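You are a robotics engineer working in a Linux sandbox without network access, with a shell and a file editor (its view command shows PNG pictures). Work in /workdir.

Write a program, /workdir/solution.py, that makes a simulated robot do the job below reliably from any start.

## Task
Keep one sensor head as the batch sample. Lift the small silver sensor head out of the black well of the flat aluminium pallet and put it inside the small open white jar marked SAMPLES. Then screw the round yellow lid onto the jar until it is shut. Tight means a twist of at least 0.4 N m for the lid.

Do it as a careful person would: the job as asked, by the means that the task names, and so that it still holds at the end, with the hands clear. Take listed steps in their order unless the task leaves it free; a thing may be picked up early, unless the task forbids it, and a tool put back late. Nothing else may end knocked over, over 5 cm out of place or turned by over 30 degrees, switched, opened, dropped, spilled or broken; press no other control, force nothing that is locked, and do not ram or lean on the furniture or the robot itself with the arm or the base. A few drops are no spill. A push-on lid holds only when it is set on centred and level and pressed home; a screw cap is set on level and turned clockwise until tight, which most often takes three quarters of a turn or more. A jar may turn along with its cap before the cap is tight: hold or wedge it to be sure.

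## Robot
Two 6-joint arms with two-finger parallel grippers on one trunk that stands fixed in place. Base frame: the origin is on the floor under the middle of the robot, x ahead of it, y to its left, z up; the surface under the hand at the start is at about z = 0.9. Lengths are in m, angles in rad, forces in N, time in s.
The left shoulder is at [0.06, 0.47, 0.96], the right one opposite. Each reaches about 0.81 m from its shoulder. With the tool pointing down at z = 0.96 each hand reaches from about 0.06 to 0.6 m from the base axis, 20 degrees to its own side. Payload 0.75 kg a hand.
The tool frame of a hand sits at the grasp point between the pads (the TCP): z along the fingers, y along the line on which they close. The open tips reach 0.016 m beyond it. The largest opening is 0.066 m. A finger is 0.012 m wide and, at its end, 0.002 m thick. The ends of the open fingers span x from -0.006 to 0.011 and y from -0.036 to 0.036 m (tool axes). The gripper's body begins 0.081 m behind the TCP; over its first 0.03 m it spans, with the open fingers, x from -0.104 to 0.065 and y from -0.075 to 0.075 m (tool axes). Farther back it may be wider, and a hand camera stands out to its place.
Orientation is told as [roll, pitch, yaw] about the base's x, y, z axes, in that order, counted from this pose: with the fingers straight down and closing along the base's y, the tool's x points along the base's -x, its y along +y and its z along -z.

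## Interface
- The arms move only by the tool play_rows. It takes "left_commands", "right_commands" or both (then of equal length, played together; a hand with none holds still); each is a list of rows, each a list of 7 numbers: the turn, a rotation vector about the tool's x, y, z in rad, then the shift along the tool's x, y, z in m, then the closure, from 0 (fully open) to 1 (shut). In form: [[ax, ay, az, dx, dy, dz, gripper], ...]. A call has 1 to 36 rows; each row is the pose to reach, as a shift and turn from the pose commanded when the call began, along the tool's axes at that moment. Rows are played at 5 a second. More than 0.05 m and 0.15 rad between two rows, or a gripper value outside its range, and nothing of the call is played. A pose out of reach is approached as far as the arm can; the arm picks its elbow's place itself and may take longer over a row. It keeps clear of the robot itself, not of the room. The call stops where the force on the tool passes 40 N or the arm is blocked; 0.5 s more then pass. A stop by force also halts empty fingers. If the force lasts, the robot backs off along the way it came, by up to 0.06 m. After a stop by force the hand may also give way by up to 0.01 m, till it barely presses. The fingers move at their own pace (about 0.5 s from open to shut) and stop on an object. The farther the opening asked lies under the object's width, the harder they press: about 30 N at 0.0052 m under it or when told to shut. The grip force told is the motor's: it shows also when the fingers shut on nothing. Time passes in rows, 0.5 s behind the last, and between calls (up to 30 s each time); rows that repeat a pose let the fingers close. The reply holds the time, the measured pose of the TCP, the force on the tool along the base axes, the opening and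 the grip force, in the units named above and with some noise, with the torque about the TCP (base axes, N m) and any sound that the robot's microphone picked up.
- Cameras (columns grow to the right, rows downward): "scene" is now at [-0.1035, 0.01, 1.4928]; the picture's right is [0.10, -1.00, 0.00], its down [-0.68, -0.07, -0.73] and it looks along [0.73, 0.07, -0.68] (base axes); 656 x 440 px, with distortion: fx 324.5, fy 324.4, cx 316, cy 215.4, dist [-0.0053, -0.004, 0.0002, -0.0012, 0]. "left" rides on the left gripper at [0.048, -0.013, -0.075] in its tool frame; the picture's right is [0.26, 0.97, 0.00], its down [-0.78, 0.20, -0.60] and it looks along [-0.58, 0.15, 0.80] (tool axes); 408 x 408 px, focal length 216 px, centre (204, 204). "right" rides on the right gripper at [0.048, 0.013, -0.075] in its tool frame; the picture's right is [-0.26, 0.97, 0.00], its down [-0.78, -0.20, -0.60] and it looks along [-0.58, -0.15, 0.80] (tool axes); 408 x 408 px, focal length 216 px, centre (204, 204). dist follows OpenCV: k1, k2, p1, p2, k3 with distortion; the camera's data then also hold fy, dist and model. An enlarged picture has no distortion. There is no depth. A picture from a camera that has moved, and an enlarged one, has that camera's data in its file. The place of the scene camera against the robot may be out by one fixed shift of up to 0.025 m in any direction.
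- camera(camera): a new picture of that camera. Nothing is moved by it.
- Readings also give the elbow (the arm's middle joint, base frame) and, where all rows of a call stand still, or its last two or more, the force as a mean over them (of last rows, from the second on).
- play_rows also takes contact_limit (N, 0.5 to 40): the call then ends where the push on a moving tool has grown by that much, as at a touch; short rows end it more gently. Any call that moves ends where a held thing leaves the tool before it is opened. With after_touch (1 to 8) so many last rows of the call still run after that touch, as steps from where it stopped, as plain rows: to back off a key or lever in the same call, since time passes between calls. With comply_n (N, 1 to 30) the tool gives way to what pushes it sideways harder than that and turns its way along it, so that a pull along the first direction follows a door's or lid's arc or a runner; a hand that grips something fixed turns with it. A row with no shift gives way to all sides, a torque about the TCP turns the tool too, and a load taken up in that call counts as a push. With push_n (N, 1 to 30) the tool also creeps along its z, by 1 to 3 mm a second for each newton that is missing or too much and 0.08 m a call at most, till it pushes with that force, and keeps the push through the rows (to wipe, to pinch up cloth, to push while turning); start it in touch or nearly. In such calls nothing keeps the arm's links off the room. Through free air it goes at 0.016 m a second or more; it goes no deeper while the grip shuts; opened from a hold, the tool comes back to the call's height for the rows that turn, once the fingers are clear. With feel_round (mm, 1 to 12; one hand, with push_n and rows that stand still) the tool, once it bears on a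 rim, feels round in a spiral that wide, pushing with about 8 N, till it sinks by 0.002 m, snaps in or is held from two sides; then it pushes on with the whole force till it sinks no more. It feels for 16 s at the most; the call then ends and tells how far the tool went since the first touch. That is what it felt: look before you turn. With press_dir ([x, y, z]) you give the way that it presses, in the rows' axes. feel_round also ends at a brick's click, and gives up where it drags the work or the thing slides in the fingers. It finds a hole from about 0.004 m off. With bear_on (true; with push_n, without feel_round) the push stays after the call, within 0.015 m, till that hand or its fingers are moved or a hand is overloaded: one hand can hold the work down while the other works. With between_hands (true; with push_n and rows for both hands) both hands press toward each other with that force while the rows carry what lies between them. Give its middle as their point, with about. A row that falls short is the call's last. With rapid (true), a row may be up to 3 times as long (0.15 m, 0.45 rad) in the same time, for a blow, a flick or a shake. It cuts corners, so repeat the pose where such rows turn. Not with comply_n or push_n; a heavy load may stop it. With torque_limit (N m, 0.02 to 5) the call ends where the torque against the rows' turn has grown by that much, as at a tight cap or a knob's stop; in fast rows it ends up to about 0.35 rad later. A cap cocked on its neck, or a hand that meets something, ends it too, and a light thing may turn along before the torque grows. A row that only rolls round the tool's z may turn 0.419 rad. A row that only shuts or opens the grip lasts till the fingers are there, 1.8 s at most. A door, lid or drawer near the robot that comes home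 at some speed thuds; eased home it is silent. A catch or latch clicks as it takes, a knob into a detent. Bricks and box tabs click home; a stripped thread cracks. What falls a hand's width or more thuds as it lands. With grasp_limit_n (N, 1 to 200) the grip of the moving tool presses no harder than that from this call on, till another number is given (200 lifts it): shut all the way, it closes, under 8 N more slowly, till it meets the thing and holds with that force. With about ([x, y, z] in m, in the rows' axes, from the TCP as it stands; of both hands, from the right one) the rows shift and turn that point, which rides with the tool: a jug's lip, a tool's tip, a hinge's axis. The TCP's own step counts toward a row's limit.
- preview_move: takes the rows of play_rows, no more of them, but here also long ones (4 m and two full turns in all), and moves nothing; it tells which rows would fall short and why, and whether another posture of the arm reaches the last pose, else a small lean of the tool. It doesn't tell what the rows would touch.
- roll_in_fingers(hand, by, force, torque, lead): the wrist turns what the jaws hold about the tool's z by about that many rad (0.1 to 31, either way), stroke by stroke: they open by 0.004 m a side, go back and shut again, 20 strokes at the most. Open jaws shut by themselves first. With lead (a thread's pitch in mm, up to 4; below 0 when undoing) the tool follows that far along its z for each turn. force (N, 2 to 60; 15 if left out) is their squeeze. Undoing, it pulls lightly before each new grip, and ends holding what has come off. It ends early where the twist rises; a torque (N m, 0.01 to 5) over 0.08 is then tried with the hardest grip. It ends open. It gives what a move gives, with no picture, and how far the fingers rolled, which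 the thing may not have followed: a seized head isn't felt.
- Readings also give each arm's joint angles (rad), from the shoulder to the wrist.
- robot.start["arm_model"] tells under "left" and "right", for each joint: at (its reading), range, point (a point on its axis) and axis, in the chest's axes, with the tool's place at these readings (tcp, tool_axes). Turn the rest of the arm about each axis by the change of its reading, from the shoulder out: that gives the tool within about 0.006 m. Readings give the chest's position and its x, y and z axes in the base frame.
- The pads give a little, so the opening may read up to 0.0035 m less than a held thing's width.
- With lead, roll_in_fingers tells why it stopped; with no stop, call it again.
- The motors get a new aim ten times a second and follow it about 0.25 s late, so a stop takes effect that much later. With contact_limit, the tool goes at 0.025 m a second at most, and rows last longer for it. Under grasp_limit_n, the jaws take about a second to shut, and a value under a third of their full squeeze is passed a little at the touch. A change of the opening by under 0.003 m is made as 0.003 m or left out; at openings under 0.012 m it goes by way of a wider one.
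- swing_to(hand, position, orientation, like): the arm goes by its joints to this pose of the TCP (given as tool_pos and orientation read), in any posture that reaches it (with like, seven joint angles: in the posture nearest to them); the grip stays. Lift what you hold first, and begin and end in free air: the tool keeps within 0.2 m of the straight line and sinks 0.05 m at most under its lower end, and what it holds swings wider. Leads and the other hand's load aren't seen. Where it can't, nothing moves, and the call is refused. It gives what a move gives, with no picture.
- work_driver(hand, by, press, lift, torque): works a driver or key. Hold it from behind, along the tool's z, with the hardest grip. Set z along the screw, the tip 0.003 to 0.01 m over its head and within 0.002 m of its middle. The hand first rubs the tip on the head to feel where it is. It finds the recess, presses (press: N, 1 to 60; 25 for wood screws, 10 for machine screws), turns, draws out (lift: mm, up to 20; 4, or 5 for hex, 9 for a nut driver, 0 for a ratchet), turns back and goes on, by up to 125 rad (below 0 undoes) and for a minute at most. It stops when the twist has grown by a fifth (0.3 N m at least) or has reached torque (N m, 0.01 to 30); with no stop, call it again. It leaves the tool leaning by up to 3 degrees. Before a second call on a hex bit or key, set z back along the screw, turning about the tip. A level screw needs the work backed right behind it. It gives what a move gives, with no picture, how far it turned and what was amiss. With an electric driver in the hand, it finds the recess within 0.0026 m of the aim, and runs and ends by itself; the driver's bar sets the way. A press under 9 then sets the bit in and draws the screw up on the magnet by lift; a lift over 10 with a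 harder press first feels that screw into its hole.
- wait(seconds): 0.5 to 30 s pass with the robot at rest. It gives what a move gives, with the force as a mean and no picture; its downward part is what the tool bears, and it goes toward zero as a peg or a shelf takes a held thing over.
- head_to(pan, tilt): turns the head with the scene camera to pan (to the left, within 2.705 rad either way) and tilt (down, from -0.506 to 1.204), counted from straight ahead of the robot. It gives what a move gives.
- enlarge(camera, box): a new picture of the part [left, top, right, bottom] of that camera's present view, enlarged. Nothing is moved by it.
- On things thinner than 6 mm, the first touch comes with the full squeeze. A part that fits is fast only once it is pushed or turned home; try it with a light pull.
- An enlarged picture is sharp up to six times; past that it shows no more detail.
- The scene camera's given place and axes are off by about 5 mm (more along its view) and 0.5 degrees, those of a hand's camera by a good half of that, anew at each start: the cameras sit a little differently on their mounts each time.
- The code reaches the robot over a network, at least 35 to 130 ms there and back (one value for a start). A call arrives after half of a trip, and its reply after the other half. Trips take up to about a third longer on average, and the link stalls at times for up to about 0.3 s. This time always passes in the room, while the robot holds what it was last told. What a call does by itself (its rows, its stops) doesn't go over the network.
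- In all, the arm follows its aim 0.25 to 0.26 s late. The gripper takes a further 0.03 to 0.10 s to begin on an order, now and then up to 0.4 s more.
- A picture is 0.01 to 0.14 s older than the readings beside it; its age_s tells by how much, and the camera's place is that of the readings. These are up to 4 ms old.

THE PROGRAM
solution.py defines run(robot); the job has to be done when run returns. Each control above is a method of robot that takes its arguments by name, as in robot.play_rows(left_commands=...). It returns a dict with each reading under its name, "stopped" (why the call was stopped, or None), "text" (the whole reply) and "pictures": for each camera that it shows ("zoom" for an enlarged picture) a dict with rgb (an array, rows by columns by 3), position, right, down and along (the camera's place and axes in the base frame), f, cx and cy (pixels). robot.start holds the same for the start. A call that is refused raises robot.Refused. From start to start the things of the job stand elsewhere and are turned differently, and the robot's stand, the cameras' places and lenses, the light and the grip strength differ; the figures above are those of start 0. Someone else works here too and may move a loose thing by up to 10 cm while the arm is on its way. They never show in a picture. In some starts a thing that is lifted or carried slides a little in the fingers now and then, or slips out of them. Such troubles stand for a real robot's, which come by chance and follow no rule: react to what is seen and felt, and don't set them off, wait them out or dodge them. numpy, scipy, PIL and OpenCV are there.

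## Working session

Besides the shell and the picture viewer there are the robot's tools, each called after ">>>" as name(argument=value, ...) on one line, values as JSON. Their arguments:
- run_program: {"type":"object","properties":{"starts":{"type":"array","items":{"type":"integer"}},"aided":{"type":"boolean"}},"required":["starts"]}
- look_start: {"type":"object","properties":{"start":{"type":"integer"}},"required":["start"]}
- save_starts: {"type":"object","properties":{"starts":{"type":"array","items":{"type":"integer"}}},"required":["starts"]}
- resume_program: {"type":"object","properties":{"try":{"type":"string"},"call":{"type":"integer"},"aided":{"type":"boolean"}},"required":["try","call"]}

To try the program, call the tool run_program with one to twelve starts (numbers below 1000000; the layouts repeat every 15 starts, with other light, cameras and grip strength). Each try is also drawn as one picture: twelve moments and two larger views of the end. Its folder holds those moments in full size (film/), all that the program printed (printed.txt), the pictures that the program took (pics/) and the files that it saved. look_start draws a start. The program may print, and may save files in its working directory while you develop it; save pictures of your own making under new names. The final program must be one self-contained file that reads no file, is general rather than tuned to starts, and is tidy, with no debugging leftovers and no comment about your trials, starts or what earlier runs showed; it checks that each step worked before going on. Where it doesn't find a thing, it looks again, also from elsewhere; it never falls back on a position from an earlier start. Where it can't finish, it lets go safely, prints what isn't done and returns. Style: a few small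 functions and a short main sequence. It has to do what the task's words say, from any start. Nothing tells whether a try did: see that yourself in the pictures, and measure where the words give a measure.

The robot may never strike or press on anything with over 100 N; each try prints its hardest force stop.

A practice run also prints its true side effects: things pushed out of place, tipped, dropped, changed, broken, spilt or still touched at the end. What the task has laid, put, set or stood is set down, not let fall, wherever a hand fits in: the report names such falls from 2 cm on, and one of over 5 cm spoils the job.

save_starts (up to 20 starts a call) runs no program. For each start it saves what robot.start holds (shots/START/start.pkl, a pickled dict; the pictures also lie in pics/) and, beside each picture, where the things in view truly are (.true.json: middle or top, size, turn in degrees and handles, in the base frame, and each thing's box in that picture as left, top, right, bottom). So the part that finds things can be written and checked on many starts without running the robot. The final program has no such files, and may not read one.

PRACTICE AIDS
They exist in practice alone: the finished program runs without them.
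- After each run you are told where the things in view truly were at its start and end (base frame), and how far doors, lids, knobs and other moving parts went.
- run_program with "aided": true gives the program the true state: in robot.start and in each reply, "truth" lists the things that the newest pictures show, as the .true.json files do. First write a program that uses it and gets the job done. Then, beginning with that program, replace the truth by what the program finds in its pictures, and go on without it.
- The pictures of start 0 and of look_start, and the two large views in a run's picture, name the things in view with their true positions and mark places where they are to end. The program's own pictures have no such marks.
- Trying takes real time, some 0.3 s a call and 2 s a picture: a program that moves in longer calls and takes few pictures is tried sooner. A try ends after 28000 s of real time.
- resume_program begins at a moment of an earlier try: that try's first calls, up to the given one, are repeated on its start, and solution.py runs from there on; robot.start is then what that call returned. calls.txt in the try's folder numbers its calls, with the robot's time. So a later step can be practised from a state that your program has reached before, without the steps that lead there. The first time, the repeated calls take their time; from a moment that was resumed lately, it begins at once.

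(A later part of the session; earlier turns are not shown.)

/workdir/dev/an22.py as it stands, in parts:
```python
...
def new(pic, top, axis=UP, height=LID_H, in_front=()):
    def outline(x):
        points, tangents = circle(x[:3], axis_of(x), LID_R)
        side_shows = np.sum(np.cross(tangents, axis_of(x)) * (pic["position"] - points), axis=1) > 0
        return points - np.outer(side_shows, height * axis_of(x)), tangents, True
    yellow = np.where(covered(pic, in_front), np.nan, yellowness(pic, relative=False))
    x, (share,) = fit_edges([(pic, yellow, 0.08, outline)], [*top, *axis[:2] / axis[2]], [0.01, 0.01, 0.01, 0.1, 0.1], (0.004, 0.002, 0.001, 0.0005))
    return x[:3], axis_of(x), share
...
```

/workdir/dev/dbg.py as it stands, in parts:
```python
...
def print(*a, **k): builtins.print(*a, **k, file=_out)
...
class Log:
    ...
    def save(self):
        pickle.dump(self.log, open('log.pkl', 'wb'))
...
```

View /workdir/runs/043_start114/film.png

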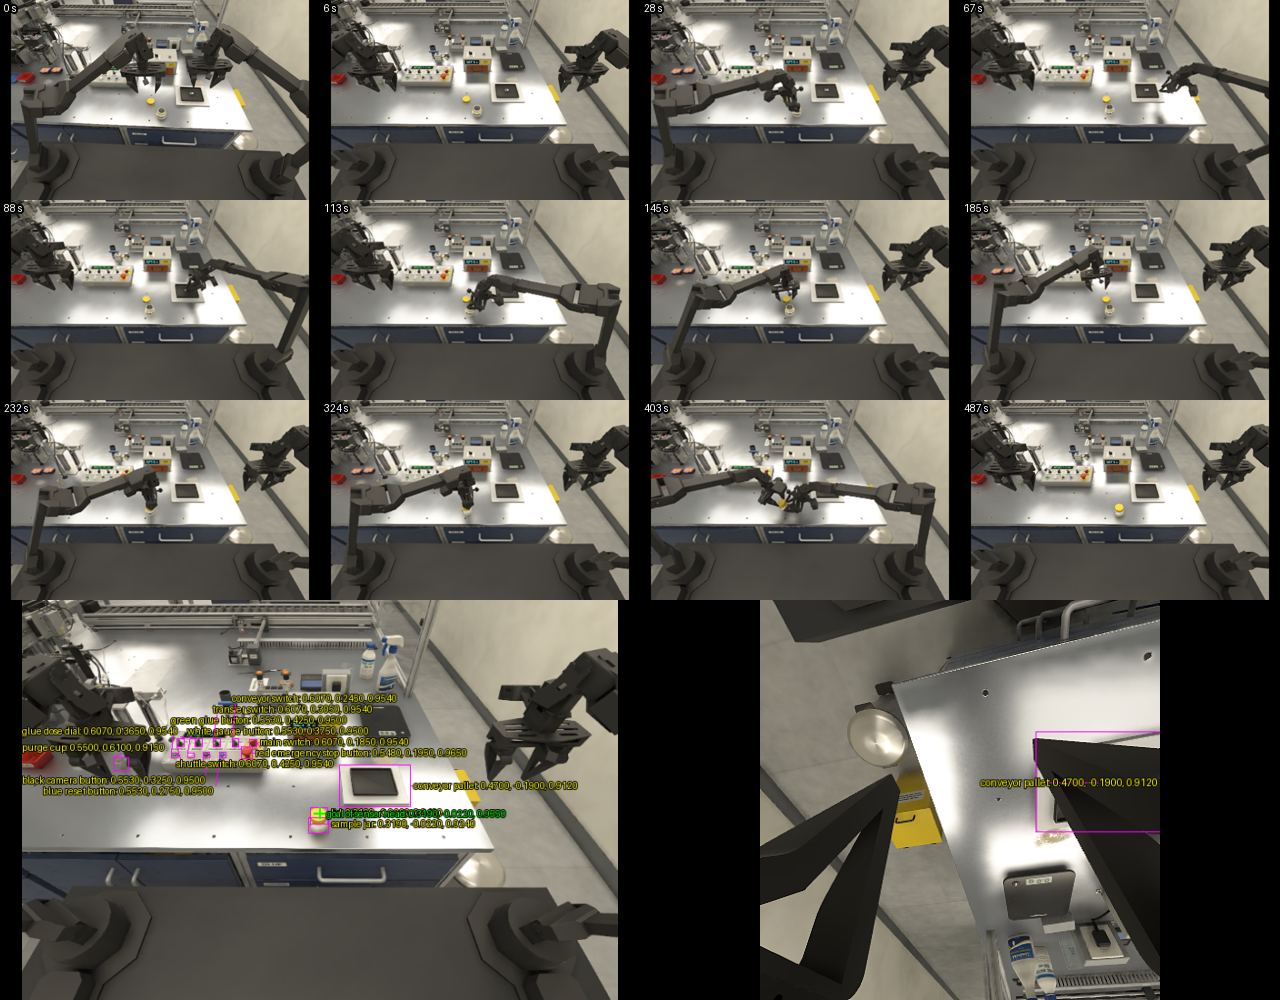

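```bash
cd /workdir; cat > dev/an33.py <<'E'
import pickle,sys,glob,numpy as np
from scipy.spatial.transform import Rotation as R
D=np.diag([-1.,1,-1])
for run in sys.argv[1:]:
    L=pickle.load(open('/workdir/runs/'+run+'/log.pkl','rb')); print('==',run); last=None; seq=[]; j0=None
    for i,(n,kw,r) in enumerate(L):
        t={x['name']:x for x in r.get('truth') or []}
        if n in('enlarge','camera') and 'lid' in t and 'sample jar' in t:
            a,b=t['lid'],t['sample jar']; k=[k for k in a if 'turn' in k or 'yaw' in k][0]
            d=np.array(a['centre'])-b['centre']
            if np.linalg.norm(d)<0.04:
                cur=(round((a[k]-b[k]+180)%360-180),a[k],b[k],round(1000*np.linalg.norm(d),1),a.get('tilt'),b.get('tilt'))
                if seq: print('    rolls',' '.join(seq)); seq=[]
                if cur!=last: print(i,cur,'/'.join(r.get('where','').split('/')[1:3]))
                last=cur
        if n=='play_rows' and 'left_commands' in kw:
            rows=np.array(kw['left_commands'])
            if abs(rows[-1,2])>0.04 and np.abs(rows[-1,3:6]).max()<1e-3 and 0.03<r['left_width']<0.046:
                F=R.from_euler('xyz',r['left_orientation']).as_matrix()@D
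                prev=[e[2] for e in L[:i] if 'left_joint angles' in e[2]][-1]
                seq.append('%.0f:%.2f'%(np.degrees(prev['left_joint angles'][6]-r['left_joint angles'][6]),-np.array(r['left_moment'])@F[:,2]))
E
python dev/an33.py 042_start503 033_start83 032_start78 032_start63 028_start54 042_start504 027_start46 032_start76
```

```text
== 042_start503
113 (-17, 2.0, 19.0, np.float64(36.0), 2, 0) start_lid/centre_lid
115 (-17, 2.0, 19.0, np.float64(35.0), 1, 0) start_lid/centre_lid
124 (-17, 2.0, 19.0, np.float64(24.0), 1, 1) start_lid/seat_lid
    rolls 183:0.06
137 (-177, 180.0, -3.0, np.float64(23.0), 0, 0) tighten_lid/fetch
160 (-178, 179.0, -3.0, np.float64(22.8), 28, 28) tighten_lid/hold_tilted_jar
    rolls 7:0.15 9:-0.01 8:0.04 8:0.09 8:0.08 8:0.10 8:0.14 8:0.07 8:0.13 8:0.15 7:0.36 4:0.39 4:0.53 4:0.63 4:0.65 4:0.60 6:0.32
198 (85, 69.0, -16.0, np.float64(22.0), 0, 0) start_lid/fetch
236 (84, 68.0, -16.0, np.float64(22.0), 0, 0) tighten_lid/fetch
263 (82, 67.0, -15.0, np.float64(21.6), 28, 28) tighten_lid/hold_tilted_jar
266 (82, 67.0, -15.0, np.float64(21.5), 28, 28) tighten_lid/hold_tilted_jar
    rolls 6:0.56 4:0.65 4:0.76 -0:0.11
288 (82, 58.0, -24.0, np.float64(22.0), 0, 0) find/sight
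== 033_start83
137 (-48, -26.0, 22.0, np.float64(33.1), 1, 0) 
141 (-48, -26.0, 22.0, np.float64(33.0), 1, 0) 
146 (-48, -26.0, 22.0, np.float64(34.1), 1, 0) 
151 (-48, -26.0, 22.0, np.float64(33.0), 1, 0) 
159 (-48, -26.0, 22.0, np.float64(25.0), 2, 2) 
    rolls 183:0.01
176 (-166, 151.0, -43.0, np.float64(23.0), 0, 0) 
203 (-166, 154.0, -40.0, np.float64(22.8), 27, 27) 
208 (-166, 154.0, -40.0, np.float64(22.4), 27, 27) 
    rolls 8:0.13 8:0.01 8:0.14 8:0.14 8:0.15 8:0.14 8:0.05 8:0.18 8:0.06 8:0.02 8:-0.00 8:0.18 7:0.01 8:0.14 9:0.03 7:0.21 3:0.33 4:0.32 4:0.40 3:0.65 4:0.56 4:0.61 4:0.82 -0:0.18
239 (47, 0.0, -47.0, np.float64(21.5), 27, 27) 
252 (51, -2.0, -53.0, np.float64(22.0), 0, 0) 
== 032_start78
197 (-98, -19.0, 79.0, np.float64(34.0), 2, 0) 
210 (-98, -19.0, 79.0, np.float64(24.0), 3, 3) 
212 (-97, -18.0, 79.0, np.float64(24.0), 3, 3) 
    rolls 183:0.04
225 (154, 158.0, 4.0, np.float64(23.0), 0, 0) 
247 (157, 161.0, 4.0, np.float64(23.7), 28, 28) 
249 (157, 161.0, 4.0, np.float64(22.8), 28, 28) 
253 (157, 161.0, 4.0, np.float64(23.3), 28, 28) 
    rolls 8:0.15 8:0.17 8:0.09 8:0.11 8:0.02 7:0.16 8:0.18 8:0.06 8:-0.00 8:0.14 8:0.07 8:0.18 8:0.03 8:0.15 8:0.14 8:0.10 8:0.20 7:0.40 4:0.41 3:0.65 4:0.68 3:0.89 -0:0.21
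284 (-1, 4.0, 5.0, np.float64(22.0), 28, 28) 
296 (-1, 5.0, 6.0, np.float64(22.0), 0, 0) 
322 (-1, 4.0, 5.0, np.float64(22.0), 0, 0) 
== 032_start63
136 (-147, -54.0, 93.0, np.float64(35.0), 1, 0) 
141 (-147, -54.0, 93.0, np.float64(36.0), 1, 0) 
151 (-147, -54.0, 93.0, np.float64(37.0), 1, 0) 
163 (-147, -54.0, 93.0, np.float64(24.0), 1, 1) 
166 (-147, -54.0, 93.0, np.float64(25.0), 1, 1) 
    rolls 183:0.08
180 (77, 123.0, 46.0, np.float64(23.0), 0, 0) 
206 (83, 127.0, 44.0, np.float64(22.6), 27, 27) 
    rolls 8:0.11 8:0.17 8:0.11 8:0.16 8:0.08 7:0.11 8:0.11 8:0.14 8:0.09 8:0.14 8:0.12 8:0.15 8:0.08 8:0.16 8:0.20 7:0.50 4:0.60 3:0.65 4:0.72 4:0.80 -0:0.16
240 (-45, -15.0, 30.0, np.float64(21.6), 27, 27) 
255 (-49, -16.0, 33.0, np.float64(22.0), 0, 0) 
283 (-49, -15.0, 34.0, np.float64(22.0), 0, 0) 
== 028_start54
218 (102, 32.0, -70.0, np.float64(33.0), 1, 0) 
223 (102, 32.0, -70.0, np.float64(31.1), 0, 0) 
228 (102, 32.0, -70.0, np.float64(30.0), 1, 0) 
233 (102, 32.0, -70.0, np.float64(25.0), 1, 1) 
235 (102, 32.0, -70.0, np.float64(24.0), 1, 1) 
    rolls 183:0.09
248 (-63, -151.0, -88.0, np.float64(23.0), 0, 0) 
268 (-67, -153.0, -86.0, np.float64(22.4), 27, 27) 
270 (-67, -153.0, -86.0, np.float64(23.3), 27, 27) 
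273 (-67, -153.0, -86.0, np.float64(22.4), 27, 27) 
    rolls 8:0.01 8:0.14 8:0.13 8:0.16 8:0.12 8:0.08 8:0.11 8:0.12 8:0.08 8:0.15 7:0.40 4:0.49 3:0.60 4:0.81 -0:0.17
293 (-157, 117.0, -86.0, np.float64(21.9), 26, 26) 
303 (-159, 113.0, -88.0, np.float64(22.0), 0, 0) 
328 (-159, 115.0, -86.0, np.float64(22.0), 0, 0) 
== 042_start504
148 (68, -2.0, -70.0, np.float64(35.0), 0, 0) start_lid/centre_lid
178 (68, -2.0, -70.0, np.float64(29.0), 2, 0) start_lid/centre_lid
193 (68, -2.0, -70.0, np.float64(24.0), 3, 3) start_lid/seat_lid
    rolls 183:0.03
208 (-95, 175.0, -90.0, np.float64(23.0), 0, 0) tighten_lid/fetch
233 (-96, 177.0, -87.0, np.float64(22.8), 28, 28) tighten_lid/hold_tilted_jar
    rolls 8:0.02 8:0.08 8:0.15 8:0.05 8:0.13 8:0.14 8:0.05 8:0.12 8:0.05 8:0.20 4:0.26 3:0.30 4:0.49 4:0.63 4:0.66 3:0.76 -0:0.26
269 (165, 75.0, -90.0, np.float64(22.0), 0, 0) find/sight
298 (166, 75.0, -91.0, np.float64(22.0), 0, 0) find/sight
== 027_start46
113 (-36, -29.0, 7.0, np.float64(34.0), 1, 0) 
121 (-36, -29.0, 7.0, np.float64(24.0), 3, 3) 
127 (-36, -29.0, 7.0, np.float64(24.1), 4, 4) 
    rolls 183:0.06
141 (-80, 148.0, -132.0, np.float64(24.0), 0, 0) 
163 (-75, 149.0, -136.0, np.float64(24.7), 27, 27) 
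165 (-75, 149.0, -136.0, np.float64(23.7), 27, 27) 
169 (-74, 150.0, -136.0, np.float64(24.7), 27, 27) 
    rolls 8:0.14 8:0.17 9:0.02 8:0.19 8:0.20 8:0.15 8:0.17 8:0.08 8:0.17 8:0.03 8:0.16 8:0.12 7:0.08 8:0.08 8:0.13 8:0.15 8:0.10 8:0.07 8:0.15 8:0.05 8:0.03 8:0.11 8:0.04 8:0.06 8:0.10 7:0.26 4:0.14 6:0.49 12:0.58
212 (69, -76.0, -145.0, np.float64(22.0), 25, 25) 
221 (66, -78.0, -144.0, np.float64(22.0), 0, 0) 
== 032_start76
153 (-52, -30.0, 22.0, np.float64(37.0), 1, 0) 
162 (-52, -30.0, 22.0, np.float64(24.0), 2, 2) 
    rolls 183:0.05
178 (-59, 148.0, -153.0, np.float64(24.0), 0, 0) 
203 (-53, 151.0, -156.0, np.float64(24.2), 29, 29) 
205 (-53, 151.0, -156.0, np.float64(24.3), 29, 29) 
    rolls 8:0.12 8:0.09 8:0.18 8:0.15 8:0.11 7:0.14 8:0.12 8:0.15 8:0.02 8:0.15 8:0.13 8:0.06 8:0.02 8:0.14 8:0.02 8:0.10 8:-0.00 8:0.01 8:0.12 8:0.15 8:0.02 8:0.06 8:0.14 8:0.05 8:0.01 8:0.03 7:0.16 8:0.01 8:0.13 8:0.13 7:0.45 3:0.59 4:0.68 4:0.68 4:0.81 -0:0.29
261 (44, -111.0, -155.0, np.float64(21.5), 29, 29) 
272 (43, -109.0, -152.0, np.float64(22.0), 0, 0) 
```

```bash
cd /workdir; python - <<'E'
import pickle,glob,os,json,numpy as np
from PIL import Image, ImageDraw
L=pickle.load(open('runs/042_start502/log.pkl','rb')); last=None
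for i,(n,kw,r) in enumerate(L[:80]):
    t={x['name']:x for x in r.get('truth') or []}
    if 'sensor head' in t and t['sensor head']['centre']!=last: last=t['sensor head']['centre']; print(i,last,r.get('where'))
# the last right-hand zoom before the left hand's work on the lid, and the last zoom of all
w=260; runs=sorted(glob.glob('runs/043_*'))
S=Image.new('RGB',(6*w,4*w))
for k,run in enumerate(runs):
    fs=sorted(glob.glob(run+'/pics/*.png'),key=lambda f:int(os.path.basename(f).split('_')[0]))
    names=[os.path.basename(f) for f in fs]
    lastright=None
    rights=[i for i,n in enumerate(names) if 'right' in n and not n.startswith('000')]
    # first left picture after a right picture that is followed by many zooms
    cand=None
    for i,n in enumerate(names):
        if 'left' in n and not n.startswith('000') and i>0 and 'zoom' in names[i-1]:
            prev=[m for m in names[:i] if 'zoom' not in m][-1]
            if 'right' in prev and cand is None or ('right' in prev and len([m for m in names[i:] if 'left' in m])>=3): cand=i-1
    for j,f in ((k,fs[cand]),(k+12,fs[-1])):
        im=Image.open(f).convert('RGB').resize((w,w)); ImageDraw.Draw(im).text((3,3),run[-8:]+' '+os.path.basename(f),fill=(255,0,0)); S.paste(im,(j%6*w,j//6*w))
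S.save('pics/s.png')
E
```

```text
0 [0.47, -0.09, 0.921] None
27 [0.513, -0.066, 0.921] fill_jar/take_head/close_in/settle/move/play
60 [0.513, -0.065, 0.921] fill_jar/take_head/seize/grip/play
61 [0.513, -0.064, 0.984] fill_jar/find/travel/move/play
62 [0.359, -0.011, 1.002] fill_jar/find/travel/move/play
63 [0.322, 0.002, 1.007] fill_jar/find/travel/move/play
66 [0.326, 0.025, 0.966] fill_jar/settle/move/play
68 [0.329, 0.065, 0.965] fill_jar/aim_head/settle/move/play
69 [0.329, 0.065, 0.966] fill_jar/aim_head/zoom/enlarge
70 [0.329, 0.076, 0.964] fill_jar/aim_head/settle/move/play
72 [0.329, 0.077, 0.963] fill_jar/lower/nudge/play
73 [0.329, 0.077, 0.96] fill_jar/lower/nudge/play
74 [0.329, 0.076, 0.958] fill_jar/lower/nudge/play
75 [0.329, 0.076, 0.954] fill_jar/lower/nudge/play
76 [0.329, 0.077, 0.954] fill_jar/lower/nudge/play
77 [0.329, 0.077, 0.952] fill_jar/lower/nudge/play
78 [0.329, 0.077, 0.951] fill_jar/lower/nudge/play
79 [0.33, 0.075, 0.946] fill_jar/lower/nudge/play
```

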